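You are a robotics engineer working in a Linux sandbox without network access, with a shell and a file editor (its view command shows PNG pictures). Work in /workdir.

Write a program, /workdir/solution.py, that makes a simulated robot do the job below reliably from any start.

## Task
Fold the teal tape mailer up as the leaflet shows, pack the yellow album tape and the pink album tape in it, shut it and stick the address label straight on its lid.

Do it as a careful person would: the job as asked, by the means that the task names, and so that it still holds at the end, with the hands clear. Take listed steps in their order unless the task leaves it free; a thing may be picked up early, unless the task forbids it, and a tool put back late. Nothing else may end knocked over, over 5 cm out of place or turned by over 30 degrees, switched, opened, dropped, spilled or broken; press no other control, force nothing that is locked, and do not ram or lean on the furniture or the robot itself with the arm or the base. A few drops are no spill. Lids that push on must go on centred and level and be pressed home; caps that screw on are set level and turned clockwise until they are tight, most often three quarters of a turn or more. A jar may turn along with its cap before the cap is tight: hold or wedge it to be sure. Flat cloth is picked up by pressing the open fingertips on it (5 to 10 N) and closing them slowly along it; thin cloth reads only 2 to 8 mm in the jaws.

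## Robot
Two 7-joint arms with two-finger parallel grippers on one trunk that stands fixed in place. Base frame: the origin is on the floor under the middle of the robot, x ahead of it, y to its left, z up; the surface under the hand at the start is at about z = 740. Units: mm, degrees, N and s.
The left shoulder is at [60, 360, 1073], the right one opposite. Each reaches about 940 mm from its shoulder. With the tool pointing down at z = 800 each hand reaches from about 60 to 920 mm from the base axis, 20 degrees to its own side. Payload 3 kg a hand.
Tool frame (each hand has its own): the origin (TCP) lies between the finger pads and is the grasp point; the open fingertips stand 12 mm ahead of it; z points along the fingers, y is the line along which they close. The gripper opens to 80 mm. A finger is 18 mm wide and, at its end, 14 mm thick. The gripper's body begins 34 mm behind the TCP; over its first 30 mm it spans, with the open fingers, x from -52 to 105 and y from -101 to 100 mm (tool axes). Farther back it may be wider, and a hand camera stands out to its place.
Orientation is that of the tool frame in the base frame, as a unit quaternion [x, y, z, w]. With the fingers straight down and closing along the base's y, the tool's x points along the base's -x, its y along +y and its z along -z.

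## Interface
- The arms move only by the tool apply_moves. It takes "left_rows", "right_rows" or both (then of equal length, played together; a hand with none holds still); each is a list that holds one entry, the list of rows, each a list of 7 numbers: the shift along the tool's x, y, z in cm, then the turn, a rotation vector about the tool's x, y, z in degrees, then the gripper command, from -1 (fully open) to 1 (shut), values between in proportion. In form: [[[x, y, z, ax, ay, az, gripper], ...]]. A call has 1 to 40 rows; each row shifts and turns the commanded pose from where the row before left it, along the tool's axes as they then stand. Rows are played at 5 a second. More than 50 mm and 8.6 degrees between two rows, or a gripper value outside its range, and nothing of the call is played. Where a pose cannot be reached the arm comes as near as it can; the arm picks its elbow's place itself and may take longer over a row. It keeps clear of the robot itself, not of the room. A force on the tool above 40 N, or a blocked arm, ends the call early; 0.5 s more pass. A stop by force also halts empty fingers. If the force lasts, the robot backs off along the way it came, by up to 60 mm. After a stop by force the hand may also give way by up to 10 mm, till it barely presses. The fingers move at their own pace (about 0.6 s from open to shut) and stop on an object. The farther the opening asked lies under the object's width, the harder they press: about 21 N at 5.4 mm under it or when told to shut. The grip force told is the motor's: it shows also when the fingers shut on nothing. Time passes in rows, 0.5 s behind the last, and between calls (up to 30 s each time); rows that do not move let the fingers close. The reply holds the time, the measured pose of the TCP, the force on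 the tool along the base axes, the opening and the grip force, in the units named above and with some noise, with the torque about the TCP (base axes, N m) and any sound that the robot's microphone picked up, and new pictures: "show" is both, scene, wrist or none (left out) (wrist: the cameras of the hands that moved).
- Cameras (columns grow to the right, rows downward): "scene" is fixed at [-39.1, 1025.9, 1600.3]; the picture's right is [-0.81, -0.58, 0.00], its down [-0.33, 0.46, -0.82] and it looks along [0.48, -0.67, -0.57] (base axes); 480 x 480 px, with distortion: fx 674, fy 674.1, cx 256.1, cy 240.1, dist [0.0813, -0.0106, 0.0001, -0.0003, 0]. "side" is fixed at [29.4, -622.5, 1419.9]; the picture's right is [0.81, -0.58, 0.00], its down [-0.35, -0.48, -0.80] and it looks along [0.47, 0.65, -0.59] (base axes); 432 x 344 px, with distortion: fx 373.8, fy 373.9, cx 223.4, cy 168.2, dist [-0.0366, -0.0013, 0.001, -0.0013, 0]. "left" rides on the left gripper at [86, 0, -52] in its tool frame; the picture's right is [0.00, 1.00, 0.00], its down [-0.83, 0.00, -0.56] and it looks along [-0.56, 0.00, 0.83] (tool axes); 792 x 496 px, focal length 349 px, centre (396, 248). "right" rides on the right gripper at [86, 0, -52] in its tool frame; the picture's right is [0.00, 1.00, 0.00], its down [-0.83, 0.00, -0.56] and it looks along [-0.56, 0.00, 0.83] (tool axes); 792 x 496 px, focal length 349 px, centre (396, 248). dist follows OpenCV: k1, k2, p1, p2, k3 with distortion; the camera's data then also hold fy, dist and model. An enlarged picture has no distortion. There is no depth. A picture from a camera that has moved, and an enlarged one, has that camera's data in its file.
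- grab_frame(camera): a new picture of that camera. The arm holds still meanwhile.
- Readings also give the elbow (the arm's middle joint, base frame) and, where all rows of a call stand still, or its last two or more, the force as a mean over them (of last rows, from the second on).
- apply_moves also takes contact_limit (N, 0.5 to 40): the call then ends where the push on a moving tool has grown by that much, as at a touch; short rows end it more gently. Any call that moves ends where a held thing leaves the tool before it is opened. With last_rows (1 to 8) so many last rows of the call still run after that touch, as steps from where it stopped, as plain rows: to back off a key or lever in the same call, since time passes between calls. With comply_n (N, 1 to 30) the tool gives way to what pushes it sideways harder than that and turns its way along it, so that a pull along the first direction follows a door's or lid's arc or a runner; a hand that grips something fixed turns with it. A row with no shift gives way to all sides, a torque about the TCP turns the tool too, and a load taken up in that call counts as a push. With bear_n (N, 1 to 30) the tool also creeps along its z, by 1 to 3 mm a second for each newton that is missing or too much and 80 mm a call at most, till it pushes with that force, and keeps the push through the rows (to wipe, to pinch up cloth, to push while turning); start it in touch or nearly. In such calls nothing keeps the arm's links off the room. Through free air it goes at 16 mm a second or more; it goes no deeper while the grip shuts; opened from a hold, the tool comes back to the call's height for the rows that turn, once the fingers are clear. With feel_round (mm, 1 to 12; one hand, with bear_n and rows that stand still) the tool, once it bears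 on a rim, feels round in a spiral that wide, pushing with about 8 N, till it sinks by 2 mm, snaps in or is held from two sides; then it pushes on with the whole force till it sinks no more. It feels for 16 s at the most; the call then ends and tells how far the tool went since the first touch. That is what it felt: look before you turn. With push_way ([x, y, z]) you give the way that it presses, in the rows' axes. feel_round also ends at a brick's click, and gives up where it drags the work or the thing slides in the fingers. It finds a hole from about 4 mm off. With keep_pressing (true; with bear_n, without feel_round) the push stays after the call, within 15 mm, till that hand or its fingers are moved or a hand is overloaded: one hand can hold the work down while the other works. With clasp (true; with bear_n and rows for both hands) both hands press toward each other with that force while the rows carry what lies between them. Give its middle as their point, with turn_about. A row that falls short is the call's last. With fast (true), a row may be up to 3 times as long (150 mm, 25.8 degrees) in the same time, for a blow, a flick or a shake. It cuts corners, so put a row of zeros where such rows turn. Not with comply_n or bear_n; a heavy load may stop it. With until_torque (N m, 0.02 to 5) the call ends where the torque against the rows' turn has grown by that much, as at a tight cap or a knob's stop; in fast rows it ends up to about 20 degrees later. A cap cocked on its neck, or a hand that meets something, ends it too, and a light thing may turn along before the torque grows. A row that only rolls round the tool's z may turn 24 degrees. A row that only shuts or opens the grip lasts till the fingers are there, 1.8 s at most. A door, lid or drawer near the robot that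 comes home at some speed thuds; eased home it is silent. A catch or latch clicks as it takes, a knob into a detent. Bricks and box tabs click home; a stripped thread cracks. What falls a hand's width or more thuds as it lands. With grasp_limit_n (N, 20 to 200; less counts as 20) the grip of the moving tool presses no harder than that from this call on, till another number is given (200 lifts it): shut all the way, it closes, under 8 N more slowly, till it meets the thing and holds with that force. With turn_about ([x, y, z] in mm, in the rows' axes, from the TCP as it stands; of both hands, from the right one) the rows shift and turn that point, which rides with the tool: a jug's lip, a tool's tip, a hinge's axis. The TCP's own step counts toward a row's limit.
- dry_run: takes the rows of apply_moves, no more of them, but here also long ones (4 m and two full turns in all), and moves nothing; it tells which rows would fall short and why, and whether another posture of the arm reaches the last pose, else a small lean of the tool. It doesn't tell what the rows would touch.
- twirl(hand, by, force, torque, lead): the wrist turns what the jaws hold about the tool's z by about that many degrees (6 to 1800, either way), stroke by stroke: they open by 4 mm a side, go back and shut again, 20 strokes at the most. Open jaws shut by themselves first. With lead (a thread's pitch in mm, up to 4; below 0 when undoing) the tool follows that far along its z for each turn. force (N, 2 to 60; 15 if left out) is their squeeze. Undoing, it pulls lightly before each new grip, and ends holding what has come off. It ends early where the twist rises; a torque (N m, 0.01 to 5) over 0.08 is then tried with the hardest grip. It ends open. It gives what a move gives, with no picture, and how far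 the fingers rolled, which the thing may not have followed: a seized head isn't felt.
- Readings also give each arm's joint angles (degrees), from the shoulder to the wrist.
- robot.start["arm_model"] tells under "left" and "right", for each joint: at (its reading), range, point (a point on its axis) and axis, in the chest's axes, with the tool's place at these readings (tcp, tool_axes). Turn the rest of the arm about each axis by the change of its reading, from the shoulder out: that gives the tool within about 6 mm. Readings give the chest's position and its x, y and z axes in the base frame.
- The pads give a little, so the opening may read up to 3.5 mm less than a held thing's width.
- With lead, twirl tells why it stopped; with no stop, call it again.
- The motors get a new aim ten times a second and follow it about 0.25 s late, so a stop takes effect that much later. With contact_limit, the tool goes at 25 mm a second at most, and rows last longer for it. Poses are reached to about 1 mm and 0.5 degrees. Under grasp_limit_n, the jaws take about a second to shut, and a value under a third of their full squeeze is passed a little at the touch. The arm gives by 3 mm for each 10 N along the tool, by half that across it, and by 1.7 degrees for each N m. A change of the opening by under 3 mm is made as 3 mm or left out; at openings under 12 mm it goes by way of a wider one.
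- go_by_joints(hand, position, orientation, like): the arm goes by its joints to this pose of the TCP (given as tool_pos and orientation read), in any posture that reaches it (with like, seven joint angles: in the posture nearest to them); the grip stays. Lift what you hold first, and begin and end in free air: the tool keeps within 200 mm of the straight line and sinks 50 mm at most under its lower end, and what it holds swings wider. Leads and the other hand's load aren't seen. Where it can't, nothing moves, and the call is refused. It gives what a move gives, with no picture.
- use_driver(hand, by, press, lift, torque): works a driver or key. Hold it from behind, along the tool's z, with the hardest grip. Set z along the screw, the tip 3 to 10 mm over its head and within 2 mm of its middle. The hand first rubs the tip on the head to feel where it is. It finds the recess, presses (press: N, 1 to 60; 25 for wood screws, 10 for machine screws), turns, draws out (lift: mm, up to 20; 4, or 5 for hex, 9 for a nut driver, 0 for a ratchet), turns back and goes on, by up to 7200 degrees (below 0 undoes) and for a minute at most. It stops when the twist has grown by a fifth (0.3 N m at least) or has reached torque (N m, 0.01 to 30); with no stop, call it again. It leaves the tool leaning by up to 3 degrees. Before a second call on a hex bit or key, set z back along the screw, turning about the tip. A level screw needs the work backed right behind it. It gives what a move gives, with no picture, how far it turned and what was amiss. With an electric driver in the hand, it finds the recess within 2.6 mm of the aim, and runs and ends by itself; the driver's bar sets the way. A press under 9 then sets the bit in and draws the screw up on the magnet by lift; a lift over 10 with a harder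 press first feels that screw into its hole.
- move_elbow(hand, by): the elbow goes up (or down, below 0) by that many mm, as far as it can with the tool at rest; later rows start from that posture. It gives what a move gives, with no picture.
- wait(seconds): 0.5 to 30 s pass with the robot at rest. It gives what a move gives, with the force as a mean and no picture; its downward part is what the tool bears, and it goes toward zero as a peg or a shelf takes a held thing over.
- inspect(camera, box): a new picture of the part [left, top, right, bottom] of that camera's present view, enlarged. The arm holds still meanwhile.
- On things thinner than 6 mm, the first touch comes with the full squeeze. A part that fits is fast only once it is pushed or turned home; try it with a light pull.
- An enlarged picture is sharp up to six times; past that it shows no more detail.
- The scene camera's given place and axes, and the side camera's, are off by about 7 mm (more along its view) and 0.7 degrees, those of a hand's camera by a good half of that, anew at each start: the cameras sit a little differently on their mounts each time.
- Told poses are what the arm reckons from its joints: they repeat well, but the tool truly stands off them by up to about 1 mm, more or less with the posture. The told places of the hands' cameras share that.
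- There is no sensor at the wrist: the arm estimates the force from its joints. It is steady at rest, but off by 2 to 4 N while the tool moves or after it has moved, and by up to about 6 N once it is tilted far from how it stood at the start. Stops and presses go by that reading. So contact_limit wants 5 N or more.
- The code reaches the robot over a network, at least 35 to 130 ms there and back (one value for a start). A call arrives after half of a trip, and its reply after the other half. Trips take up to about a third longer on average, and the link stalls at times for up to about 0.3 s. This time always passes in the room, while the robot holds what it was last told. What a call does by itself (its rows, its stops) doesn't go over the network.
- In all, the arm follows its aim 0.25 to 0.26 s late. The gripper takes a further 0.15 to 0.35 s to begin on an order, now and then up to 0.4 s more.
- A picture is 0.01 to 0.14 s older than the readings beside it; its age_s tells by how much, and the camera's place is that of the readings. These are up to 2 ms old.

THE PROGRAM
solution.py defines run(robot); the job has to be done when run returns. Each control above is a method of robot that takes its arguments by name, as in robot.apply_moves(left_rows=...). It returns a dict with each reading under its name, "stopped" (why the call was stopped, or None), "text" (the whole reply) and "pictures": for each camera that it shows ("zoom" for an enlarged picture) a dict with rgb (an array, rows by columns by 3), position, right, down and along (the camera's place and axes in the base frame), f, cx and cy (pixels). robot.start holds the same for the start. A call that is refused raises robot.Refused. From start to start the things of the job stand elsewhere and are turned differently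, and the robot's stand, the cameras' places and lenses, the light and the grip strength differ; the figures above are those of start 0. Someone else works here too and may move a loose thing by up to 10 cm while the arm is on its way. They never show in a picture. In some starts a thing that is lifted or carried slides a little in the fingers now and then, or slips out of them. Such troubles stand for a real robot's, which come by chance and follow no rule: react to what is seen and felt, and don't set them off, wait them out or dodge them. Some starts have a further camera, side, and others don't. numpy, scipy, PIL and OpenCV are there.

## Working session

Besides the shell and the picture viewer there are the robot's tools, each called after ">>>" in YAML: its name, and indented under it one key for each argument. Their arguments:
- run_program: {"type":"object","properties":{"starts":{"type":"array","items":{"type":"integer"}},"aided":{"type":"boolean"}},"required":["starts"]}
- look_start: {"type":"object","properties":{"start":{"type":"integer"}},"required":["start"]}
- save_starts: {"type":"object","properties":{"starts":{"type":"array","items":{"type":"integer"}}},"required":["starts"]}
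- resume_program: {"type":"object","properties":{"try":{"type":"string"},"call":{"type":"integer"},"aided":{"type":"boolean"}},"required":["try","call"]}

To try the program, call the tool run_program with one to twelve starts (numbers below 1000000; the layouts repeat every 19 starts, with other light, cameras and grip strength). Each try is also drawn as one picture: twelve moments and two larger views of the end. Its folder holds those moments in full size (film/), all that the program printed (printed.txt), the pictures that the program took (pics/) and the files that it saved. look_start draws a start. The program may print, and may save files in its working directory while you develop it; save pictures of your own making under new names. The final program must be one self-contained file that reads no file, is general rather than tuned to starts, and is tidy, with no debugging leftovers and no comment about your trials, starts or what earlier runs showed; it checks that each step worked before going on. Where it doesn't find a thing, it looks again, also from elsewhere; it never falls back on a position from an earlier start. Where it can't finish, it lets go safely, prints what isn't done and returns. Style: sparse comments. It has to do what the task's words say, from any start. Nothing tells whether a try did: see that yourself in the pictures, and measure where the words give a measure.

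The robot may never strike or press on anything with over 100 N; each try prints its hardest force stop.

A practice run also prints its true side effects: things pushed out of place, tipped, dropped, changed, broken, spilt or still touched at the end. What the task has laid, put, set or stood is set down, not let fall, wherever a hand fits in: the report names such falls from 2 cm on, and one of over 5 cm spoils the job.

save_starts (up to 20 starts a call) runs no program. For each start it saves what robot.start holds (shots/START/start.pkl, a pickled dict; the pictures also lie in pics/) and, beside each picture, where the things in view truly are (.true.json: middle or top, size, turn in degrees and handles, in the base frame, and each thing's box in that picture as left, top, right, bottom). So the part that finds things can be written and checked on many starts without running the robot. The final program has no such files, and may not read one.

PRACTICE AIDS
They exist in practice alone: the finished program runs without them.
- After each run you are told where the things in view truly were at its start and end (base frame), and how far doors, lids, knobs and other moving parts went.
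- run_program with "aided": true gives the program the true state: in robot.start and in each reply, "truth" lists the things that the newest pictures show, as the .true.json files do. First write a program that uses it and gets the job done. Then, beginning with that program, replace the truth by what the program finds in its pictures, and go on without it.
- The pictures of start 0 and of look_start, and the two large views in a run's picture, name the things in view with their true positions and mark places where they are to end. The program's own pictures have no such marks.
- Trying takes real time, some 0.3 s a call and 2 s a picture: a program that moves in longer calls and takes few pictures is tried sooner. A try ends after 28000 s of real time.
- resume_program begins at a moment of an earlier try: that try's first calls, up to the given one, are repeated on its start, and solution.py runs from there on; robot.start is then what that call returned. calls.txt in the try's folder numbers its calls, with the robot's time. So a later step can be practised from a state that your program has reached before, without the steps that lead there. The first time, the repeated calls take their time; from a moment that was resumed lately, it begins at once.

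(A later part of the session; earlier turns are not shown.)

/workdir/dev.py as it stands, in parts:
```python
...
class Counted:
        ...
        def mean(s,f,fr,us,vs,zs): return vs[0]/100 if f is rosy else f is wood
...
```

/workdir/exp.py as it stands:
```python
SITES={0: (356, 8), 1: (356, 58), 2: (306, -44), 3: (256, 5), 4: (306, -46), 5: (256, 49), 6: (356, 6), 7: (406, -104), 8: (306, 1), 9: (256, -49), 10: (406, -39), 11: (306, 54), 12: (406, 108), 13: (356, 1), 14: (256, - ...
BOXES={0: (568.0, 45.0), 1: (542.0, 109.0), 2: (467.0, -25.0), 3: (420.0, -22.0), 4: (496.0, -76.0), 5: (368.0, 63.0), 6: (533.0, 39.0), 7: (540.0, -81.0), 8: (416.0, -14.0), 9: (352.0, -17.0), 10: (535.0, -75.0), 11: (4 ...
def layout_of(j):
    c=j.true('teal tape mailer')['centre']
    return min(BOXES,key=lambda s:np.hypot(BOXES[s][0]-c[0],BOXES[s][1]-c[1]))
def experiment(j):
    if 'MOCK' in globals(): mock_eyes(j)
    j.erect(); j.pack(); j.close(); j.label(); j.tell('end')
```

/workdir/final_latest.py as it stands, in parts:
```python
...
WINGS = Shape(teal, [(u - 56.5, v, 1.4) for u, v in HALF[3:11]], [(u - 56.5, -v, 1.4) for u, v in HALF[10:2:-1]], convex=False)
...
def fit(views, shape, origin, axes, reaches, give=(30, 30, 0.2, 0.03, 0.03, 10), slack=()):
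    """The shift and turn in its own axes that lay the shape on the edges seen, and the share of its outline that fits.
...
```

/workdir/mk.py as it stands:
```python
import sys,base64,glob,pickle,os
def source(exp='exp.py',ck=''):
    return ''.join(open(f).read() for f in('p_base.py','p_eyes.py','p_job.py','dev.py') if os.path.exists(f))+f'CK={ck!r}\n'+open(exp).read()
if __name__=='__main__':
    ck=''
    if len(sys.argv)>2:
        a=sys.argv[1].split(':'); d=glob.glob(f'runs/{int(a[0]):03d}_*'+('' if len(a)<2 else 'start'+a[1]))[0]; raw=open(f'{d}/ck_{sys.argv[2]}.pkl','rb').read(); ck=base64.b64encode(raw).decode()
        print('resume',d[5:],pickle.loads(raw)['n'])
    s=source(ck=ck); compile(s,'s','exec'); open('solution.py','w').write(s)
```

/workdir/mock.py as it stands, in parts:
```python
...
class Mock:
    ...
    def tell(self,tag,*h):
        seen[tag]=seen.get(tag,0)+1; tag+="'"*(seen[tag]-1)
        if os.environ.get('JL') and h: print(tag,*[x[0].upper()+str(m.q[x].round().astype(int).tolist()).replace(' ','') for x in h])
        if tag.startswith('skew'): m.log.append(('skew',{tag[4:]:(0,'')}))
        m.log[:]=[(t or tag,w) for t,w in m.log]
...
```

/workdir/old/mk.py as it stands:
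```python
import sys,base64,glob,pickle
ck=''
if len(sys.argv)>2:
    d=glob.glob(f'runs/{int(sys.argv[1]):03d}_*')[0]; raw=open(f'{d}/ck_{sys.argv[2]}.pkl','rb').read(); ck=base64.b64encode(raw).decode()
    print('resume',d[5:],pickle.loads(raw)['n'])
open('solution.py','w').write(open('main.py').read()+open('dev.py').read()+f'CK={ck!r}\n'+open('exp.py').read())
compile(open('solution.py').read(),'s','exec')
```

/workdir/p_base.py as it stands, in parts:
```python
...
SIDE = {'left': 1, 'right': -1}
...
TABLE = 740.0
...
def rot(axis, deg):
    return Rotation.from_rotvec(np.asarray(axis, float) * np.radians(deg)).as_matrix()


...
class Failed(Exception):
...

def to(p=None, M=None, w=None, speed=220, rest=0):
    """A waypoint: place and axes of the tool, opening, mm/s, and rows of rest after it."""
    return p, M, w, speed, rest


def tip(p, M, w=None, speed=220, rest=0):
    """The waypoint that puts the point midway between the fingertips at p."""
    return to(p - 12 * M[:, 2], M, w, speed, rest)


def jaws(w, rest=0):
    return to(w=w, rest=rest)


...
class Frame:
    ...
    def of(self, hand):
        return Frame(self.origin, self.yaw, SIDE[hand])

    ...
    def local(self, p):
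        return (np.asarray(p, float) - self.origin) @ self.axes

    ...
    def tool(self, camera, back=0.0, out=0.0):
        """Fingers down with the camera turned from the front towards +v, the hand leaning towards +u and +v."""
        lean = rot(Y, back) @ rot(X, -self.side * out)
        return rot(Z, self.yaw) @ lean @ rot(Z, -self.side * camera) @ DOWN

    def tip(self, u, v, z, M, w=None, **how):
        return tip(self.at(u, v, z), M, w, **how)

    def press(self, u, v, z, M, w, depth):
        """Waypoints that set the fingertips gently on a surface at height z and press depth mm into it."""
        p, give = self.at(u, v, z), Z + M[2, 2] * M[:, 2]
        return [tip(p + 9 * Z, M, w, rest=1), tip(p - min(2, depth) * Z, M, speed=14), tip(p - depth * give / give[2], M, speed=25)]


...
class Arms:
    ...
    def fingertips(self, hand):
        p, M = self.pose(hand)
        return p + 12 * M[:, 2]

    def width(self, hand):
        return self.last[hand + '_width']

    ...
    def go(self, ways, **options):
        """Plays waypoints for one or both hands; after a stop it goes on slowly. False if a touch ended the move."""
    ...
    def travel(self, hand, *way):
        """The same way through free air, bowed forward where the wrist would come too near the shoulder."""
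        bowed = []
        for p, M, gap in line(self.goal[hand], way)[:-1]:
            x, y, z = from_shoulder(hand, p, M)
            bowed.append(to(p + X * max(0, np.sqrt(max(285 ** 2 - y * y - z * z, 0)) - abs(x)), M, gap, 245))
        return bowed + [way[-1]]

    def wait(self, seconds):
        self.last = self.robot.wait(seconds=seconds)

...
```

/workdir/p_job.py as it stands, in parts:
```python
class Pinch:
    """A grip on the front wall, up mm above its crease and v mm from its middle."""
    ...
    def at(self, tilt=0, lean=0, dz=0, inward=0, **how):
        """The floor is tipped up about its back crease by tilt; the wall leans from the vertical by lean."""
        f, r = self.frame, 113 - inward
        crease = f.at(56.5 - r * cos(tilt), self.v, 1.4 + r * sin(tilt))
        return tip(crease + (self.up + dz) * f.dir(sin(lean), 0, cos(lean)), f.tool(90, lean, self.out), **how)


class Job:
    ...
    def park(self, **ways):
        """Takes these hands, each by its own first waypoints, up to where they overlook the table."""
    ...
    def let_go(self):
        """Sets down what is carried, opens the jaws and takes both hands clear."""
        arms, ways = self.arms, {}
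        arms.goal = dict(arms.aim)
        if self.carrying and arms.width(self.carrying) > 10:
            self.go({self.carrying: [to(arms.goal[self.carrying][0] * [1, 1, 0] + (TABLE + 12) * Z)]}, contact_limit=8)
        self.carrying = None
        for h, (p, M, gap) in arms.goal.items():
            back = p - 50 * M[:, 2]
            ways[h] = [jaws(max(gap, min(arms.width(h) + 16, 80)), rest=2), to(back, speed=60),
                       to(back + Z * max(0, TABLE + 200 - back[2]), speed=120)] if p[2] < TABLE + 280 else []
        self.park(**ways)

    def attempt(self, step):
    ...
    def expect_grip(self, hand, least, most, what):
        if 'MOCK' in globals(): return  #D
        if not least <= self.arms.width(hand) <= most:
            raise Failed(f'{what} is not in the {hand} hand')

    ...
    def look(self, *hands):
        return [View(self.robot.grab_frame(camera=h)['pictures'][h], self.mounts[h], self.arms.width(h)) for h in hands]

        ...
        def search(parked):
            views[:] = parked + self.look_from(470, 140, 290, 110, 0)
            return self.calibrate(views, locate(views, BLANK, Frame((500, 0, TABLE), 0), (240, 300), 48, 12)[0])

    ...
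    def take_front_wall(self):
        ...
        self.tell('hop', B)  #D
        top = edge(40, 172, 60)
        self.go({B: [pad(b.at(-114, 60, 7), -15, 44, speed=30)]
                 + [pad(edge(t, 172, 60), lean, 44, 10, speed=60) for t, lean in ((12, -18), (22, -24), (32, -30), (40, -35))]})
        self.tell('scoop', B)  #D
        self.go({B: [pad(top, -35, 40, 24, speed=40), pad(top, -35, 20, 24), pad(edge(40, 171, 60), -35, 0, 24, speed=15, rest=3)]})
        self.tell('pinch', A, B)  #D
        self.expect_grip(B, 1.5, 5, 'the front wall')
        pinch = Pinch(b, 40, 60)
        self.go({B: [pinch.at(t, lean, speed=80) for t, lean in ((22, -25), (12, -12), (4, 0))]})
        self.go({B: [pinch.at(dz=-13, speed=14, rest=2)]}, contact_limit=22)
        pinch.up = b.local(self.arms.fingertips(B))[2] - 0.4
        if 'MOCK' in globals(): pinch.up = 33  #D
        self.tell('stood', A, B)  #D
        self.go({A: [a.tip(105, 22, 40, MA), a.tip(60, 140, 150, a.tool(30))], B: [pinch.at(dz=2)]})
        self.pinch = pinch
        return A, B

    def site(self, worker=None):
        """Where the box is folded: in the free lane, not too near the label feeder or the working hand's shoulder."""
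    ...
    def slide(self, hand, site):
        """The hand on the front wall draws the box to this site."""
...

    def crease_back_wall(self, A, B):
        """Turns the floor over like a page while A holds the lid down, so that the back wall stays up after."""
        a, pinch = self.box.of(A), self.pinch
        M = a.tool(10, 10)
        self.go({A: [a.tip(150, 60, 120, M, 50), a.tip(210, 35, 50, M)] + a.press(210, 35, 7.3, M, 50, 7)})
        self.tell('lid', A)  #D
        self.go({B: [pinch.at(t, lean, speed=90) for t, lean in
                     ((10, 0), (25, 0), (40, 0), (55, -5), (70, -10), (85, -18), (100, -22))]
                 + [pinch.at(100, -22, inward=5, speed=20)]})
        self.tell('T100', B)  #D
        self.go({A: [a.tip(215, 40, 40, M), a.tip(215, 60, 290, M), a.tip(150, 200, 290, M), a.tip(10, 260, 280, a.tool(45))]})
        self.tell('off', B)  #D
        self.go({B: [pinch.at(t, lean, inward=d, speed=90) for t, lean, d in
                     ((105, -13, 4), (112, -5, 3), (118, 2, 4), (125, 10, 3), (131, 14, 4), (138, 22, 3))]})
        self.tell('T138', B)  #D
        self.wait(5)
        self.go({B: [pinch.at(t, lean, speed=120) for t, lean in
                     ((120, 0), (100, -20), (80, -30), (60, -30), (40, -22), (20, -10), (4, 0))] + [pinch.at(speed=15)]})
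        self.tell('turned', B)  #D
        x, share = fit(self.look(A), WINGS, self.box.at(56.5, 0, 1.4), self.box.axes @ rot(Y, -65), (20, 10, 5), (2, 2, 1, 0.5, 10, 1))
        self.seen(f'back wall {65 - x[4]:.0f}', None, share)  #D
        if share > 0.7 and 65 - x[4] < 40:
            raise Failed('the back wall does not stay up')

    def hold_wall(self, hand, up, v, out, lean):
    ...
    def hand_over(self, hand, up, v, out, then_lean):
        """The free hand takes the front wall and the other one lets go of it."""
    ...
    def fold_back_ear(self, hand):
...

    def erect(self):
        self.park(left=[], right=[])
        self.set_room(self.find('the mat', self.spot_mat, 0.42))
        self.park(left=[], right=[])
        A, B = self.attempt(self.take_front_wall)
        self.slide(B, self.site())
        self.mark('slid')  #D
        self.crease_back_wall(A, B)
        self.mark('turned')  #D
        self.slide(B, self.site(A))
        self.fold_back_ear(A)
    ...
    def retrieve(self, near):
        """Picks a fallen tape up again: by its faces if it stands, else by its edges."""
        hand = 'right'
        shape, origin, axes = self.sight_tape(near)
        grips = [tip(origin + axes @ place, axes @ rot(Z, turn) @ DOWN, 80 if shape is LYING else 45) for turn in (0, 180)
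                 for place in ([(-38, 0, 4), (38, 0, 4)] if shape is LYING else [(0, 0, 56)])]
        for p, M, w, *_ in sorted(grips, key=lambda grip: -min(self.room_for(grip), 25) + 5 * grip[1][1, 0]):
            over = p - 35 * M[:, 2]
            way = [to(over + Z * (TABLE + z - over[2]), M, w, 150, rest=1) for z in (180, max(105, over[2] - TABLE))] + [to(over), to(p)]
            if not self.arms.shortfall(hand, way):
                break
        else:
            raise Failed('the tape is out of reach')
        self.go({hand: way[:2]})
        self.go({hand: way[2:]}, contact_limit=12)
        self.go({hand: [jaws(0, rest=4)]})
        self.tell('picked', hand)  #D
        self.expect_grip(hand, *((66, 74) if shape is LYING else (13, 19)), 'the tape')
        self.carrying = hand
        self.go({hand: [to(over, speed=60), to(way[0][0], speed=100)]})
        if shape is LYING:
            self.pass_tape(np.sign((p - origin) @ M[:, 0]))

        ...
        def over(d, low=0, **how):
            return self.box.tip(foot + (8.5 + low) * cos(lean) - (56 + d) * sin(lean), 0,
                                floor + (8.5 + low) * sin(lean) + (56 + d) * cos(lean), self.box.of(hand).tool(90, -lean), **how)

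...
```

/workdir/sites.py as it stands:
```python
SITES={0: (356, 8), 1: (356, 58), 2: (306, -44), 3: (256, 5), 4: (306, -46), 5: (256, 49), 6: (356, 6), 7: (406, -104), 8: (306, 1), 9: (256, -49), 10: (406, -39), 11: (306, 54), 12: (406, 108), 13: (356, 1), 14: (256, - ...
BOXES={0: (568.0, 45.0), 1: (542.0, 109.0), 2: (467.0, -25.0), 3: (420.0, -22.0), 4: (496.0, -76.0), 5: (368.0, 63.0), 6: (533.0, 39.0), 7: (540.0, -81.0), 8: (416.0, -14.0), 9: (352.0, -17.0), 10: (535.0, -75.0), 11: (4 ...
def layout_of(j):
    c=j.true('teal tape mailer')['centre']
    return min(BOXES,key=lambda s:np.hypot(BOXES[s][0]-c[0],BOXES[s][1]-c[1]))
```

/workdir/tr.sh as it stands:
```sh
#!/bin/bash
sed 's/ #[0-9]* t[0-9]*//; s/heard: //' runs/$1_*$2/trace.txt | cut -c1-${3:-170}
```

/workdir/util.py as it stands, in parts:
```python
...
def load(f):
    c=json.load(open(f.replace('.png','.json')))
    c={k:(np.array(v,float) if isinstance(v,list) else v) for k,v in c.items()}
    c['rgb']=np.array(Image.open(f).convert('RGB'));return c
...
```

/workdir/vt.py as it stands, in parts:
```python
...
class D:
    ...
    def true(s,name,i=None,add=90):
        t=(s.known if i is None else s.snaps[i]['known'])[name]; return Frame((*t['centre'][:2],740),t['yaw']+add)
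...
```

```bash
cd /workdir; cat > t_start2.py <<'E'
import glob,json,numpy as np,re
P={}
for f in glob.glob('runs/*/pics/000_left.json')+glob.glob('data/*/000_left.json')+glob.glob('shots/*/pics/000_left.json'):
    m=re.search(r'start(\d+)|shots/(\d+)',f); n=int(m.group(1) or m.group(2))
    try: a=[np.array(json.load(open(f.replace('left',h)))['position'])+[86,0,-52] for h in('left','right')]
    except Exception as e: continue
    if abs(a[0][2]-1030)<75 and abs(a[1][2]-1030)<75: P.setdefault(n,np.r_[a[0],a[1]])
A=np.array(list(P.values())); print(len(A)); print(A.min(0).round(),A.max(0).round(),A.mean(0).round(),A.std(0).round())
import pickle; pickle.dump(P,open('startposes.pkl','wb'))
for l in range(19):
    B=np.array([p for n,p in P.items() if n%19==l]); print(l,len(B),B.min(0).round().tolist(),B.max(0).round().tolist())
E
python3 t_start2.py
```

```text
136
[ 407.  -22.  976.  382. -511.  976.] [ 687.  347. 1086.  643. -115. 1086.] [ 553.  160. 1033.  514. -304. 1030.] [62. 84. 32. 58. 82. 31.]
0 7 [517.0, 140.0, 978.0, 440.0, -323.0, 997.0] [653.0, 252.0, 1081.0, 624.0, -258.0, 1074.0]
1 6 [471.0, 232.0, 1013.0, 495.0, -284.0, 979.0] [620.0, 309.0, 1080.0, 639.0, -172.0, 1073.0]
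2 7 [407.0, 48.0, 981.0, 397.0, -406.0, 1001.0] [669.0, 174.0, 1072.0, 538.0, -282.0, 1080.0]
3 15 [503.0, 102.0, 982.0, 476.0, -396.0, 987.0] [648.0, 218.0, 1084.0, 583.0, -250.0, 1078.0]
4 7 [479.0, 36.0, 981.0, 426.0, -449.0, 981.0] [615.0, 153.0, 1037.0, 536.0, -331.0, 1086.0]
5 7 [494.0, 178.0, 979.0, 450.0, -300.0, 982.0] [627.0, 246.0, 1085.0, 564.0, -173.0, 1059.0]
6 7 [503.0, 134.0, 1007.0, 474.0, -316.0, 988.0] [638.0, 277.0, 1086.0, 596.0, -185.0, 1070.0]
7 9 [408.0, 35.0, 998.0, 401.0, -418.0, 1001.0] [627.0, 159.0, 1074.0, 566.0, -315.0, 1059.0]
8 6 [517.0, 112.0, 1002.0, 450.0, -410.0, 979.0] [641.0, 221.0, 1067.0, 565.0, -250.0, 1082.0]
9 7 [483.0, 53.0, 979.0, 453.0, -396.0, 976.0] [625.0, 171.0, 1084.0, 588.0, -268.0, 1065.0]
10 6 [407.0, 49.0, 982.0, 456.0, -393.0, 986.0] [663.0, 168.0, 1074.0, 557.0, -333.0, 1079.0]
11 6 [491.0, 184.0, 984.0, 491.0, -290.0, 996.0] [604.0, 325.0, 1076.0, 635.0, -189.0, 1077.0]
12 8 [456.0, 258.0, 977.0, 523.0, -235.0, 1012.0] [627.0, 347.0, 1079.0, 643.0, -115.0, 1077.0]
13 6 [477.0, 82.0, 976.0, 452.0, -394.0, 992.0] [658.0, 198.0, 1074.0, 604.0, -252.0, 1062.0]
14 6 [479.0, -22.0, 1008.0, 386.0, -511.0, 1029.0] [625.0, 66.0, 1070.0, 529.0, -360.0, 1074.0]
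15 8 [482.0, -20.0, 984.0, 382.0, -480.0, 978.0] [687.0, 61.0, 1084.0, 522.0, -391.0, 1073.0]
16 7 [455.0, 194.0, 989.0, 471.0, -259.0, 988.0] [583.0, 304.0, 1058.0, 613.0, -179.0, 1082.0]
17 5 [486.0, 167.0, 996.0, 472.0, -272.0, 977.0] [647.0, 310.0, 1033.0, 601.0, -206.0, 1082.0]
18 6 [514.0, 115.0, 987.0, 438.0, -369.0, 993.0] [646.0, 202.0, 1076.0, 581.0, -261.0, 1054.0]
```

```bash
cd /workdir; cp p_job.py old/p_job_107.py; cat > e_t.py <<'E'
def experiment(j):
    A,B='left','right'
    a, pinch = j.box.of(A), j.pinch
    M = a.tool(10, 10)
    j.go({A: [a.tip(150, 60, 120, M, 50), a.tip(210, 35, 50, M)] + a.press(210, 35, 7.3, M, 50, 7)})
    for t, lean,d in ((10, 0,0), (25, 0,0), (40, 0,0), (55, -5,0), (70, -10,0), (85, -18,0), (100, -22,0),(100,-22,5)):
        j.go({B:[pinch.at(t, lean, inward=d, speed=90 if not d else 20)]}); 
        c=j.box.local(j.true('teal tape mailer front wall')['centre']); q=j.box.local(j.arms.fingertips(B))
        j.tell(f'T{t} {np.hypot(c[0]-q[0],c[2]-q[2])*np.sign(q[2]-c[2]):.1f}',B)
E
cat sites.py e_t.py > exp.py; python3 mk.py 107:171 slid; grep -h grip runs/107_start171/calls.txt | head -2; python3 - <<'E'
import pickle,glob
for d in sorted(glob.glob('/workdir/runs/107_*')):
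    L=pickle.load(open(d+'/log.pkl','rb')); g=[o['right_grip_force'] for k,kw,o in L if 1.5<o['right_width']<5]
    print(d[-3:],max(g) if g else None,end='; ')
E
```

```text
resume 107_start171 32
171 27.4; 172 32.6; 173 33.7; 174 45.8; 175 38.8; 176 40.7; 177 39.7; 179 41.6; 180 25.5; 186 None; 187 35.7; 197 38.5; 
```

>>> resume_program:
  try: "107_start171"
  call: 32
  aided: true

```text
start 171: the program ran to its end; ended at 69 s after 9 calls; force stops 0; side effects: tape mailer front is still touched; tape mailer lid is still touched; picture: runs/109_start171/film.png
truly, at the start (base frame, mm): teal tape mailer middle [568.0, 45.0, 741.0], turned -91.0 degrees; yellow album tape middle [468.0, -349.0, 783.0], turned -136.0 degrees; teal tape mailer inside top [572.0, 45.0, 743.0], turned -91.0 degrees; pink album tape middle [516.0, -400.0, 783.0], turned -136.0 degrees; address label middle [470.0, 382.0, 815.0], turned -85.0 degrees; tape holder middle [492.0, -375.0, 751.0], turned -136.0 degrees; mailer leaflet middle [766.0, 390.0, 873.0], turned -88.0 degrees; teal tape mailer left inner wall middle [573.0, 231.0, 741.0], turned to 0.0 degrees (shut 90.0, open 0.0); teal tape mailer left wall top middle [572.0, 198.0, 741.0], turned to 0.0 degrees (shut 90.0, open 0.0); label feeder middle [508.0, 385.0, 777.0], turned -85.0 degrees; teal tape mailer right inner wall middle [564.0, -141.0, 741.0], turned to 0.0 degrees (shut 90.0, open 0.0); teal tape mailer left outer wall middle [571.0, 164.0, 741.0], turned to -0.0 degrees (shut 90.0, open 0.0); teal tape mailer left back ear middle [657.0, 153.0, 741.0], turned to 0.0 degrees (shut 90.0, open 0.0); preamp tube middle [520.0, -507.0, 780.0], turned -90.0 degrees; power tube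 middle [585.0, -507.0, 794.0], turned -90.0 degrees; teal tape mailer right wall top middle [565.0, -108.0, 741.0], turned to 0.0 degrees (shut 90.0, open 0.0)
truly, at the end (base frame, mm): teal tape mailer middle [506.0, 3.0, 798.0], turned -90.0 degrees; yellow album tape middle [468.0, -349.0, 783.0], turned -136.0 degrees; teal tape mailer inside top [507.0, 3.0, 793.0], turned -90.0 degrees; pink album tape middle [516.0, -400.0, 783.0], turned -136.0 degrees; address label middle [470.0, 382.0, 815.0], turned -85.0 degrees; teal tape mailer right front ear middle [503.0, -107.0, 881.0], turned to 0.0 degrees (shut 90.0, open 0.0); teal tape mailer lid middle [615.0, 2.0, 741.0], turned to 0.1 degrees (shut 90.0, open 0.0); teal tape mailer tuck flap middle [696.0, 2.0, 742.0], turned to 1.2 degrees (shut 90.0, open 0.0); teal tape mailer front wall middle [503.0, 3.0, 882.0], turned to -29.1 degrees (shut 90.0, open 0.0); teal tape mailer left lid wing middle [615.0, 102.0, 742.0], turned to 0.2 degrees (shut 90.0, open 0.0); teal tape mailer right outer wall middle [506.0, -116.0, 798.0], turned to 0.4 degrees (shut 90.0, open 0.0); teal tape mailer back wall middle [529.0, 3.0, 742.0], turned to 97.6 degrees (shut 90.0, open 0.0); teal tape mailer right wall top middle [506.0, -150.0, 798.0], turned to -0.0 degrees (shut 90.0, open 0.0); teal tape mailer right lid wing middle [615.0, -97.0, 742.0], turned to 0.1 degrees (shut 90.0, open 0.0); teal tape mailer left back ear middle [528.0, 112.0, 742.0], turned to 0.1 degrees (shut 90.0, open 0.0); teal tape mailer right inner wall middle [507.0, -184.0, 798.0], turned to -0.0 degrees (shut 90.0, open 0.0)
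truly, parts that move: teal tape mailer left inner wall turns from 90 (shut) to 0 (open) degrees: 0 at the start, 0 to 0 on the way, 0 at the end; teal tape mailer left wall top turns from 90 (shut) to 0 (open) degrees: 0 at the start, 0 to 0 on the way, -0 at the end; teal tape mailer right inner wall turns from 90 (shut) to 0 (open) degrees: 0 at the start, 0 to 0 on the way, -0 at the end; teal tape mailer left outer wall turns from 90 (shut) to 0 (open) degrees: -0 at the start, -0 to 0.7 on the way, 0.4 at the end; teal tape mailer left back ear turns from 90 (shut) to 0 (open) degrees: 0 at the start, 0 to 0.1 on the way, 0.1 at the end; teal tape mailer right wall top turns from 90 (shut) to 0 (open) degrees: 0 at the start, 0 to 0 on the way, -0 at the end; teal tape mailer left front ear turns from 90 (shut) to 0 (open) degrees: -0 at the start, -0 to -0 on the way, 0 at the end; teal tape mailer right front ear turns from 90 (shut) to 0 (open) degrees: -0 at the start, -0 to -0 on the way, 0 at the end
```

```bash
cd /workdir; ./tr.sh 109 171; ./tr.sh 107 180 | sed -n '8,18p'; ./tr.sh 107 172 | sed -n '8,18p'; python3 - <<'E'
import pickle,glob
for d in sorted(glob.glob('/workdir/runs/104_*')+glob.glob('/workdir/runs/091_*')+glob.glob('/workdir/runs/088_*')):
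    L=pickle.load(open(d+'/log.pkl','rb')); g=[o['right_grip_force'] for k,kw,o in L if 1.5<o['right_width']<5]
    print(d[-3:],max(g) if g else None,end='; ')
E
```

```text
T10 1.8 R(-54,-60,54.4) F(1,2,0) w2.9 box(2,0,12) y0 t11 bw=10 fw=79
T25 1.5 R(-46,-60,82.5) F(-1,2,-1) w2.9 box(6,0,28) y0 t23 bw=19 fw=66 lid=4
T40 1.2 R(-31,-60,108.1) F(-5,-1,1) w2.9 box(13,0,43) y0 t37 bw=30 fw=55 lid=7
T55 1.7 R(-13,-60,127.6) F(-6,-2,3) w2.9 box(24,0,52) y0 t51 bw=45 fw=36 lid=6
T70 4.9 R(12,-60,140.7) F(-2,1,2) w11.1 box(30,0,61) y0 t59 bw=51 fw=45 lid=7
T85 2.5 R(36,-60,146.3) F(0,2,0) w9.2 box(46,0,60) y0 t77 bw=74 fw=14 lid=4
T100 -0.9 R(64,-60,144.1) F(-2,1,1) w2.9 box(67,0,61) y0 t98 bw=95 fw=-29 lid=3
T100 -1.3 R(63,-60,140.8) F(-1,2,4) w2.9 box(66,0,58) y0 t98 bw=98 fw=-29
push R(-130,-26,-0.6) F(-11,-2,-0) w0.0 box(1,-0,2) y0 t0
shove R(-106,-26,82.1) F(-6,-4,0) w0.0 box(7,-0,28) y0 t27 bw=27 fw=7
hop R(-108,-60,12.7) F(-0,-0,-0) w43.8 box(1,-0,7) y0 t6 bw=5
scoop R(-51,-60,115.1) F(-2,0,-3) w44.1 box(12,-0,40) y0 t38 bw=34 fw=5 lid=4
pinch L(101,22,7.6) F(2,3,22) w80.1 R(-57,-59,90.0) F(4,0,-1) w3.1 box(9,-1,36) y0 t33 bw=29 fw=20 lid=4
stood L(100,21,6.9) F(2,2,21) w80.1 R(-57,-60,31.4) F(-2,-1,7) w2.8 box(-0,-1,1) y0 t0 fw=90
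slid R(-56,-61,33.6) F(2,-1,1) w2.8 box(1,-1,3) y0 t1 bw=7 fw=88
[ck slid #32]
lid L(210,35,4.6) F(1,-1,12) w50.0 box(1,-1,3) y0 t1 bw=3 fw=88 lid=-2
T100 R(64,-60,141.1) F(-1,-2,8) w2.8 box(67,-1,57) y0 t99 bw=99 fw=-32
off R(65,-60,140.9) F(-1,-2,8) w2.8 box(67,-1,57) y0 t99 bw=99 fw=-32
push R(-129,-25,0.4) F(-13,-4,2) w0.0 box(1,1,2) y-0 t0
shove R(-107,-25,82.2) F(-11,-1,-0) w0.0 box(7,0,27) y-0 t26 bw=26 fw=8
hop R(-108,-60,12.9) F(-2,0,2) w43.6 box(1,1,7) y-0 t5 bw=5
scoop R(-51,-60,115.2) F(-2,-0,-1) w44.0 box(13,0,40) y-0 t37 bw=33 fw=5 lid=4
pinch L(101,22,7.8) F(-2,-2,16) w79.9 R(-57,-60,90.1) F(8,1,1) w2.9 box(9,1,36) y-0 t32 bw=28 fw=20 lid=4
stood L(100,22,7.2) F(-4,-1,15) w79.9 R(-57,-60,31.7) F(-3,-3,8) w2.9 box(-1,1,1) y-0 t0 fw=90
slid R(-56,-60,33.4) F(0,0,1) w2.9 box(1,1,2) y0 t1 bw=8 fw=88
[ck slid #32]
lid L(210,35,5.0) F(-3,1,10) w50.4 box(1,1,2) y0 t1 bw=2 fw=88 lid=-2
T100 R(65,-61,141.7) F(-1,-4,13) w2.9 box(67,0,57) y0 t99 bw=99 fw=-31
off R(64,-60,141.6) F(-1,-2,9) w2.9 box(67,1,57) y0 t99 bw=98 fw=-31
100 26.8; 101 32.6; 103 25.6; 105 30.0; 106 35.7; 107 33.6; 109 39.7; 110 40.5; 111 25.5; 112 23.5; t96 27.5; t98 35.8; 114 28.5; 116 42.5; 118 38.4; 119 25.7; 121 29.4; 123 44.4; 126 41.6; 127 42.3; 128 28.5; 129 28.6; 130 37.6; 132 31.8; 164 32.4; 165 38.6; 166 32.7; 167 42.7; 168 35.9; 169 43.5; 170 33.5; 178 45.6; 
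```

```bash
cd /workdir; python3 - <<'E'
s=open('p_job.py').read()
def rep(a,b,n=1):
    global s
    assert s.count(a)==n,(a,s.count(a)); s=s.replace(a,b)
rep('''        arms, ways = self.arms, {}
''','''        arms = self.arms
''')
rep('''        for h, (p, M, gap) in arms.goal.items():
            back = p - 50 * M[:, 2]
            ways[h] = [jaws(max(gap, min(arms.width(h) + 16, 80)), rest=2), to(back, speed=60),
                       to(back + Z * max(0, TABLE + 200 - back[2]), speed=120)] if p[2] < TABLE + 280 else []
        self.park(**ways)
''','''        for h, (p, M, gap) in list(arms.goal.items()):
            if p[2] < TABLE + 280:
                with suppress(Failed):
                    self.go({h: [jaws(max(gap, min(arms.width(h) + 16, 80)), rest=2), to(p - 50 * M[:, 2], speed=60)]})
        self.park(**{h: arms.travel(h, arms.rise(h, 200)) for h in SIDE})
''')
rep('''        self.go({B: [pinch.at(dz=-13, speed=14, rest=2)]}, contact_limit=22)
        pinch.up = b.local(self.arms.fingertips(B))[2] - 0.4
        if 'MOCK' in globals(): pinch.up = 33  #D
        self.tell('stood', A, B)  #D
        self.go({A: [a.tip(105, 22, 40, MA), a.tip(60, 140, 150, a.tool(30))], B: [pinch.at(dz=2)]})
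        self.pinch = pinch
        return A, B
''','''        self.stand(B)
        self.go({A: [a.tip(105, 22, 40, MA), a.tip(60, 140, 150, a.tool(30))], B: [pinch.at(dz=2)]})
        return A, B

    def stand(self, hand):
        """Presses the front wall down on the table, which tells how high the jaws have it."""
        self.expect_grip(hand, 1.5, 5, 'the front wall')
        self.go({hand: [self.pinch.at(dz=-13, speed=14, rest=2)]}, contact_limit=22)
        self.pinch.up = self.arms.fingertips(hand)[2] - TABLE - 0.4
        if 'MOCK' in globals(): self.pinch.up = 33  #D
        self.tell('stood', *SIDE)  #D
''')
rep('''        pinch = Pinch(b, 40, 60)
''','''        self.pinch = pinch = Pinch(b, 40, 60)
''')
rep('''    def crease_back_wall(self, A, B):
        """Turns the floor over like a page while A holds the lid down, so that the back wall stays up after."""
''','''    def turn_over(self, A, B):
        """Turns the floor over like a page and back, while A holds the lid down at first."""
''')
rep('''        x, share = fit(self.look(A), WINGS, self.box.at(56.5, 0, 1.4), self.box.axes @ rot(Y, -65), (20, 10, 5), (2, 2, 1, 0.5, 10, 1))
        self.seen(f'back wall {65 - x[4]:.0f}', None, share)  #D
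        if share > 0.7 and 65 - x[4] < 40:
            raise Failed('the back wall does not stay up')
''','''
    def crease_back_wall(self, A, B):
        for _ in range(3):
            self.turn_over(A, B)
            views = self.look(A)
            fits = {angle: fit(views, WINGS, self.box.at(56.5, 0, 1.4), self.box.axes @ rot(Y, -angle), (20, 10, 5), (2, 2, 1, 0.5, 10, 1))
                    for angle in (65, 30)}
            share, angle = max((share, angle - x[4]) for angle, (x, share) in fits.items())
            self.seen(f'back wall {angle:.0f}', None, share)  #D
            if 'MOCK' in globals(): angle = 65  #D
            if share < 0.7 or angle > 55:
                return self.expect_grip(B, 1.5, 5, 'the front wall')
            self.stand(B)
            self.go({B: [self.pinch.at(dz=2)]})
        raise Failed('the back wall does not stay up')
''')
rep('''    def erect(self):
        self.park(left=[], right=[])
''','''    def erect(self):
        self.park(**{h: [self.arms.rise(h, 330)] for h in SIDE})
''')
rep('''[to(over + Z * (TABLE + z - over[2]), M, w, 150, rest=1) for z in (180, max(105, over[2] - TABLE))]''','''[to(raised(over, z), M, w, 150, rest=1) for z in (180, 105)]''')
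open('p_job.py','w').write(s)
s=open('p_base.py').read()
rep('''def to(p=None,''','''def raised(p, height):
    """The place straight above p that is at least this high over the table."""
    return p + Z * max(0, TABLE + height - p[2])


def to(p=None,''')
rep('''    def wait(self, seconds):''','''    def rise(self, hand, height):
        return to(raised(self.goal[hand][0], height), speed=120)

    def wait(self, seconds):''')
open('p_base.py','w').write(s)
E
cat > e_t.py <<'E'
def experiment(j):
    A,B='left','right'
    j.crease_back_wall(A,B)
    j.slide(B, j.site(A)); j.fold_back_ear(A); j.hand_over(A, 23, 69, 22, -10); j.tell('end')
E
cat sites.py e_t.py > exp.py; python3 mk.py 107:171 slid
```

```text
resume 107_start171 32
```

>>> resume_program:
  try: "107_start171"
  call: 32
  aided: true

```text
start 171: the program ran to its end; ended at 109 s after 15 calls; force stops 0; side effects: tape mailer front is still touched; picture: runs/110_start171/film.png
truly, at the start (base frame, mm): teal tape mailer middle [568.0, 45.0, 741.0], turned -91.0 degrees; yellow album tape middle [468.0, -349.0, 783.0], turned -136.0 degrees; teal tape mailer inside top [572.0, 45.0, 743.0], turned -91.0 degrees; pink album tape middle [516.0, -400.0, 783.0], turned -136.0 degrees; address label middle [470.0, 382.0, 815.0], turned -85.0 degrees; tape holder middle [492.0, -375.0, 751.0], turned -136.0 degrees; mailer leaflet middle [766.0, 390.0, 873.0], turned -88.0 degrees; teal tape mailer left inner wall middle [573.0, 231.0, 741.0], turned to 0.0 degrees (shut 90.0, open 0.0); teal tape mailer left wall top middle [572.0, 198.0, 741.0], turned to 0.0 degrees (shut 90.0, open 0.0); label feeder middle [508.0, 385.0, 777.0], turned -85.0 degrees; teal tape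 mailer right inner wall middle [564.0, -141.0, 741.0], turned to 0.0 degrees (shut 90.0, open 0.0); teal tape mailer left outer wall middle [571.0, 164.0, 741.0], turned to -0.0 degrees (shut 90.0, open 0.0); teal tape mailer left back ear middle [657.0, 153.0, 741.0], turned to 0.0 degrees (shut 90.0, open 0.0); preamp tube middle [520.0, -507.0, 780.0], turned -90.0 degrees; power tube middle [585.0, -507.0, 794.0], turned -90.0 degrees; teal tape mailer right wall top middle [565.0, -108.0, 741.0], turned to 0.0 degrees (shut 90.0, open 0.0)
truly, at the end (base frame, mm): teal tape mailer middle [465.0, 3.0, 742.0], turned -90.0 degrees; yellow album tape middle [468.0, -349.0, 783.0], turned -136.0 degrees; teal tape mailer inside top [469.0, 3.0, 744.0], turned -90.0 degrees; pink album tape middle [516.0, -400.0, 783.0], turned -136.0 degrees; address label middle [470.0, 382.0, 815.0], turned -85.0 degrees; teal tape mailer left front ear middle [404.0, 114.0, 771.0], turned to 0.0 degrees (shut 90.0, open 0.0); teal tape mailer front wall middle [403.0, 4.0, 773.0], turned to 79.1 degrees (shut 90.0, open 0.0); teal tape mailer left outer wall middle [465.0, 122.0, 742.0], turned to 0.3 degrees (shut 90.0, open 0.0); teal tape mailer left wall top middle [465.0, 156.0, 742.0], turned to -0.0 degrees (shut 90.0, open 0.0); teal tape mailer right front ear middle [403.0, -106.0, 772.0], turned to 0.0 degrees (shut 90.0, open 0.0); teal tape mailer left back ear middle [511.0, 96.0, 777.0], turned to 71.8 degrees (shut 90.0, open 0.0); teal tape mailer left inner wall middle [465.0, 190.0, 742.0], turned to -0.0 degrees (shut 90.0, open 0.0); teal tape mailer right outer wall middle [465.0, -116.0, 743.0], turned to 0.1 degrees (shut 90.0, open 0.0); teal tape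 mailer right wall top middle [465.0, -149.0, 743.0], turned to -0.0 degrees (shut 90.0, open 0.0); teal tape mailer right lid wing middle [565.0, -96.0, 850.0], turned to 0.1 degrees (shut 90.0, open 0.0); teal tape mailer right inner wall middle [465.0, -183.0, 743.0], turned to -0.0 degrees (shut 90.0, open 0.0)
truly, parts that move: teal tape mailer left inner wall turns from 90 (shut) to 0 (open) degrees: 0 at the start, 0 to 0 on the way, -0 at the end; teal tape mailer left wall top turns from 90 (shut) to 0 (open) degrees: 0 at the start, 0 to 0 on the way, -0 at the end; teal tape mailer right inner wall turns from 90 (shut) to 0 (open) degrees: 0 at the start, 0 to 0 on the way, -0 at the end; teal tape mailer left outer wall turns from 90 (shut) to 0 (open) degrees: -0 at the start, -0 to 0.4 on the way, 0.3 at the end; teal tape mailer left back ear turns from 90 (shut) to 0 (open) degrees: 0 at the start, 0 to 128.3 on the way, 71.8 at the end; teal tape mailer right wall top turns from 90 (shut) to 0 (open) degrees: 0 at the start, 0 to 0 on the way, -0 at the end; teal tape mailer right front ear turns from 90 (shut) to 0 (open) degrees: 0 at the start, 0 to 0 on the way, 0 at the end; teal tape mailer front wall turns from 90 (shut) to 0 (open) degrees: 88 at the start, -31.4 to 88.2 on the way, 79.1 at the end
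end t109 box(0,0,2) y0 t1 fw=79 lbe=72
```

```bash
cd /workdir; ./tr.sh 110 171; grep -E '^(turned|T138)' runs/107_start171/trace.txt | cut -c1-40; cat > e_t.py <<'E'
def experiment(j):
    A,B='left','right'
    a=j.box.of(A); j.robot.n=38
    j.arms.aim={A:(*a.tip(10, 260, 280, a.tool(45))[:2],50),B:(*j.pinch.at()[:2],0)}; j.arms.goal=dict(j.arms.aim)
    real=j.turn_over; first=[1]
    j.turn_over=lambda A,B: first.pop() if first else real(A,B)
    j.crease_back_wall(A,B)
    j.slide(B, j.site(A)); j.fold_back_ear(A); j.hand_over(A, 23, 69, 22, -10); j.tell('end')
E
cat sites.py e_t.py > exp.py; python3 mk.py 107:171 slid; sed -n 32,41p runs/107_start171/calls.txt
```

```text
lid L(211,34,5.1) F(-3,3,13) w50.5 box(2,0,3) y0 t1 bw=2 fw=88 lid=-2
T100 R(63,-60,142.1) F(0,0,10) w2.8 box(67,0,57) y0 t99 bw=99 fw=-31
off R(64,-60,142.0) F(0,-1,11) w2.8 box(67,0,57) y0 t99 bw=99 fw=-31
T138 R(153,-61,108.2) F(0,1,6) w2.9 box(99,-1,41) y0 t137 bw=136 fw=-24
turned R(-56,-60,35.4) F(0,2,3) w2.9 box(2,0,3) y0 t1 bw=65 fw=88
  > back wall 65 0.95
slid R(-55,-60,35.4) F(-1,1,1) w2.9 box(2,0,3) y0 t1 bw=65 fw=88
be L(61,106,39.3) F(-2,-1,-1) w80.0 box(2,0,3) y0 t1 bw=66 fw=88
be1 L(-4,91,40.5) F(0,0,1) w60.1 box(0,0,3) y1 t1 bw=87 fw=88 lbe=66
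be140 L(34,71,44.8) F(-1,-1,2) w0.0 box(2,-1,3) y0 t1 bw=69 fw=88 lbe=128
bef L(1,109,89.6) F(-2,-0,2) w0.0 box(2,-1,3) y0 t1 fw=88 lbe=72
take L(-56,69,24.4) F(1,-1,2) w2.9 box(1,0,3) y1 t1 bw=68 fw=87 lbe=72
handed L(-60,70,22.7) F(-1,-2,2) w2.8 box(0,0,2) y0 t1 fw=79 lbe=72
end box(0,0,2) y0 t1 fw=79 lbe=72
T138 #36 t72 R(151,-60,106.7) F(-0,2,4) 
turned #38 t82 R(-56,-60,35.3) F(0,2,1) 
resume 107_start171 32
32 57.4 s apply_moves
33 60.8 s apply_moves
34 64.6 s apply_moves
35 69.4 s apply_moves
36 72.0 s apply_moves
37 77.5 s wait
38 82.0 s apply_moves
39 82.1 s grab_frame
40 85.5 s apply_moves
41 88.3 s apply_moves
```

>>> resume_program:
  try: "107_start171"
  call: 38
  aided: true

```text
start 171: the program ran to its end; ended at 108 s after 9 calls; force stops 0; side effects: tape mailer front is still touched; picture: runs/111_start171/film.png
truly, at the start (base frame, mm): teal tape mailer middle [568.0, 45.0, 741.0], turned -91.0 degrees; yellow album tape middle [468.0, -349.0, 783.0], turned -136.0 degrees; teal tape mailer inside top [572.0, 45.0, 743.0], turned -91.0 degrees; pink album tape middle [516.0, -400.0, 783.0], turned -136.0 degrees; address label middle [470.0, 382.0, 815.0], turned -85.0 degrees; tape holder middle [492.0, -375.0, 751.0], turned -136.0 degrees; mailer leaflet middle [766.0, 390.0, 873.0], turned -88.0 degrees; teal tape mailer left inner wall middle [573.0, 231.0, 741.0], turned to 0.0 degrees (shut 90.0, open 0.0); teal tape mailer left wall top middle [572.0, 198.0, 741.0], turned to 0.0 degrees (shut 90.0, open 0.0); label feeder middle [508.0, 385.0, 777.0], turned -85.0 degrees; teal tape mailer right inner wall middle [564.0, -141.0, 741.0], turned to 0.0 degrees (shut 90.0, open 0.0); teal tape mailer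 left outer wall middle [571.0, 164.0, 741.0], turned to -0.0 degrees (shut 90.0, open 0.0); teal tape mailer left back ear middle [657.0, 153.0, 741.0], turned to 0.0 degrees (shut 90.0, open 0.0); preamp tube middle [520.0, -507.0, 780.0], turned -90.0 degrees; power tube middle [585.0, -507.0, 794.0], turned -90.0 degrees; teal tape mailer right wall top middle [565.0, -108.0, 741.0], turned to 0.0 degrees (shut 90.0, open 0.0)
truly, at the end (base frame, mm): teal tape mailer middle [465.0, 2.0, 743.0], turned -90.0 degrees; yellow album tape middle [468.0, -349.0, 783.0], turned -136.0 degrees; teal tape mailer inside top [469.0, 2.0, 744.0], turned -90.0 degrees; pink album tape middle [516.0, -400.0, 783.0], turned -136.0 degrees; address label middle [470.0, 382.0, 815.0], turned -85.0 degrees; teal tape mailer left front ear middle [403.0, 112.0, 772.0], turned to 0.0 degrees (shut 90.0, open 0.0); teal tape mailer front wall middle [403.0, 2.0, 773.0], turned to 78.6 degrees (shut 90.0, open 0.0); teal tape mailer left outer wall middle [465.0, 121.0, 743.0], turned to 0.3 degrees (shut 90.0, open 0.0); teal tape mailer left wall top middle [465.0, 155.0, 743.0], turned to -0.0 degrees (shut 90.0, open 0.0); teal tape mailer right front ear middle [403.0, -108.0, 772.0], turned to 0.0 degrees (shut 90.0, open 0.0); teal tape mailer left back ear middle [509.0, 94.0, 777.0], turned to 73.6 degrees (shut 90.0, open 0.0); teal tape mailer left inner wall middle [465.0, 188.0, 743.0], turned to -0.0 degrees (shut 90.0, open 0.0); teal tape mailer right lid wing middle [562.0, -97.0, 851.0], turned to 0.1 degrees (shut 90.0, open 0.0); teal tape mailer right outer wall middle [465.0, -117.0, 743.0], turned to 0.1 degrees (shut 90.0, open 0.0); teal tape mailer right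 wall top middle [465.0, -151.0, 743.0], turned to -0.0 degrees (shut 90.0, open 0.0); teal tape mailer right inner wall middle [465.0, -184.0, 743.0], turned to -0.0 degrees (shut 90.0, open 0.0)
truly, parts that move: teal tape mailer left inner wall turns from 90 (shut) to 0 (open) degrees: 0 at the start, 0 to 0 on the way, -0 at the end; teal tape mailer left wall top turns from 90 (shut) to 0 (open) degrees: 0 at the start, 0 to 0 on the way, -0 at the end; teal tape mailer right inner wall turns from 90 (shut) to 0 (open) degrees: 0 at the start, 0 to 0 on the way, -0 at the end; teal tape mailer left outer wall turns from 90 (shut) to 0 (open) degrees: -0 at the start, -0 to 0.4 on the way, 0.3 at the end; teal tape mailer left back ear turns from 90 (shut) to 0 (open) degrees: 0 at the start, 0 to 131.4 on the way, 73.6 at the end; teal tape mailer right wall top turns from 90 (shut) to 0 (open) degrees: 0 at the start, 0 to 0 on the way, -0 at the end; teal tape mailer right front ear turns from 90 (shut) to 0 (open) degrees: 0 at the start, 0 to 0 on the way, 0 at the end; teal tape mailer front wall turns from 90 (shut) to 0 (open) degrees: 88 at the start, -31.4 to 88.2 on the way, 78.6 at the end
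end t108 box(0,-1,3) y0 t1 fw=79 lbe=74
```

```bash
cd /workdir; ./tr.sh 111 171
```

```text
  > back wall 65 0.95
slid R(-56,-60,35.6) F(0,2,1) w2.8 box(2,0,3) y0 t1 bw=66 fw=88
be L(61,106,39.2) F(-1,-2,1) w80.0 box(1,0,3) y0 t1 bw=66 fw=88
be1 L(-4,92,39.9) F(0,2,1) w60.1 box(0,0,3) y1 t1 bw=87 fw=88 lbe=66
be140 L(34,71,44.7) F(-1,-0,0) w0.0 box(1,-1,3) y0 t1 bw=71 fw=88 lbe=131
bef L(-0,111,89.5) F(-1,-0,2) w0.0 box(1,0,3) y0 t1 fw=88 lbe=74
take L(-57,70,24.4) F(1,-1,2) w2.9 box(1,0,3) y1 t1 bw=70 fw=87 lbe=74
handed L(-60,69,23.6) F(-2,-0,2) w2.9 box(0,-1,3) y0 t1 fw=79 lbe=74
end box(0,-1,3) y0 t1 fw=79 lbe=74
```

```bash
cd /workdir; cat > e_t.py <<'E'
def experiment(j):
    A,B='left','right'
    j.pinch.up+=7
    j.crease_back_wall(A,B)
    j.slide(B, j.site(A)); j.fold_back_ear(A); j.hand_over(A, 23, 69, 22, -10); j.tell('end')
E
cat sites.py e_t.py > exp.py; python3 mk.py 107:171 slid
```

```text
resume 107_start171 32
```

>>> resume_program:
  try: "107_start171"
  call: 32
  aided: true

```text
start 171: the program ran to its end; ended at 135 s after 24 calls; force stops 0; side effects: tape mailer front is still touched; picture: runs/112_start171/film.png
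truly, at the start (base frame, mm): teal tape mailer middle [568.0, 45.0, 741.0], turned -91.0 degrees; yellow album tape middle [468.0, -349.0, 783.0], turned -136.0 degrees; teal tape mailer inside top [572.0, 45.0, 743.0], turned -91.0 degrees; pink album tape middle [516.0, -400.0, 783.0], turned -136.0 degrees; address label middle [470.0, 382.0, 815.0], turned -85.0 degrees; tape holder middle [492.0, -375.0, 751.0], turned -136.0 degrees; mailer leaflet middle [766.0, 390.0, 873.0], turned -88.0 degrees; teal tape mailer left inner wall middle [573.0, 231.0, 741.0], turned to 0.0 degrees (shut 90.0, open 0.0); teal tape mailer left wall top middle [572.0, 198.0, 741.0], turned to 0.0 degrees (shut 90.0, open 0.0); label feeder middle [508.0, 385.0, 777.0], turned -85.0 degrees; teal tape mailer right inner wall middle [564.0, -141.0, 741.0], turned to 0.0 degrees (shut 90.0, open 0.0); teal tape mailer left outer wall middle [571.0, 164.0, 741.0], turned to -0.0 degrees (shut 90.0, open 0.0); teal tape mailer left back ear middle [657.0, 153.0, 741.0], turned to 0.0 degrees (shut 90.0, open 0.0); preamp tube middle [520.0, -507.0, 780.0], turned -90.0 degrees; power tube middle [585.0, -507.0, 794.0], turned -90.0 degrees; teal tape mailer right wall top middle [565.0, -108.0, 741.0], turned to 0.0 degrees (shut 90.0, open 0.0)
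truly, at the end (base frame, mm): teal tape mailer middle [466.0, 2.0, 743.0], turned -90.0 degrees; yellow album tape middle [468.0, -349.0, 783.0], turned -136.0 degrees; teal tape mailer inside top [470.0, 3.0, 744.0], turned -90.0 degrees; pink album tape middle [516.0, -400.0, 783.0], turned -136.0 degrees; address label middle [470.0, 382.0, 815.0], turned -85.0 degrees; teal tape mailer left front ear middle [404.0, 112.0, 772.0], turned to -0.0 degrees (shut 90.0, open 0.0); teal tape mailer front wall middle [404.0, 2.0, 773.0], turned to 79.0 degrees (shut 90.0, open 0.0); teal tape mailer left outer wall middle [466.0, 121.0, 742.0], turned to 0.3 degrees (shut 90.0, open 0.0); teal tape mailer left wall top middle [465.0, 155.0, 742.0], turned to -0.0 degrees (shut 90.0, open 0.0); teal tape mailer right front ear middle [405.0, -108.0, 772.0], turned to 0.0 degrees (shut 90.0, open 0.0); teal tape mailer left back ear middle [511.0, 95.0, 777.0], turned to 73.3 degrees (shut 90.0, open 0.0); teal tape mailer left inner wall middle [465.0, 189.0, 742.0], turned to -0.0 degrees (shut 90.0, open 0.0); teal tape mailer right outer wall middle [467.0, -117.0, 743.0], turned to 0.4 degrees (shut 90.0, open 0.0); teal tape mailer right wall top middle [467.0, -150.0, 744.0], turned to -0.0 degrees (shut 90.0, open 0.0); teal tape mailer right lid wing middle [566.0, -96.0, 851.0], turned to 0.2 degrees (shut 90.0, open 0.0); teal tape mailer right inner wall middle [468.0, -184.0, 744.0], turned to -0.0 degrees (shut 90.0, open 0.0)
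truly, parts that move: teal tape mailer left inner wall turns from 90 (shut) to 0 (open) degrees: 0 at the start, 0 to 0 on the way, -0 at the end; teal tape mailer left wall top turns from 90 (shut) to 0 (open) degrees: 0 at the start, 0 to 0 on the way, -0 at the end; teal tape mailer right inner wall turns from 90 (shut) to 0 (open) degrees: 0 at the start, 0 to 0 on the way, -0 at the end; teal tape mailer left outer wall turns from 90 (shut) to 0 (open) degrees: -0 at the start, -0 to 0.4 on the way, 0.3 at the end; teal tape mailer left back ear turns from 90 (shut) to 0 (open) degrees: 0 at the start, 0 to 130.6 on the way, 73.3 at the end; teal tape mailer right wall top turns from 90 (shut) to 0 (open) degrees: 0 at the start, 0 to 0 on the way, -0 at the end; teal tape mailer right front ear turns from 90 (shut) to 0 (open) degrees: 0 at the start, 0 to 0 on the way, 0 at the end; teal tape mailer front wall turns from 90 (shut) to 0 (open) degrees: 88 at the start, -32 to 89.3 on the way, 79 at the end
end t135 box(1,0,3) y0 t1 fw=79 lbe=73
```

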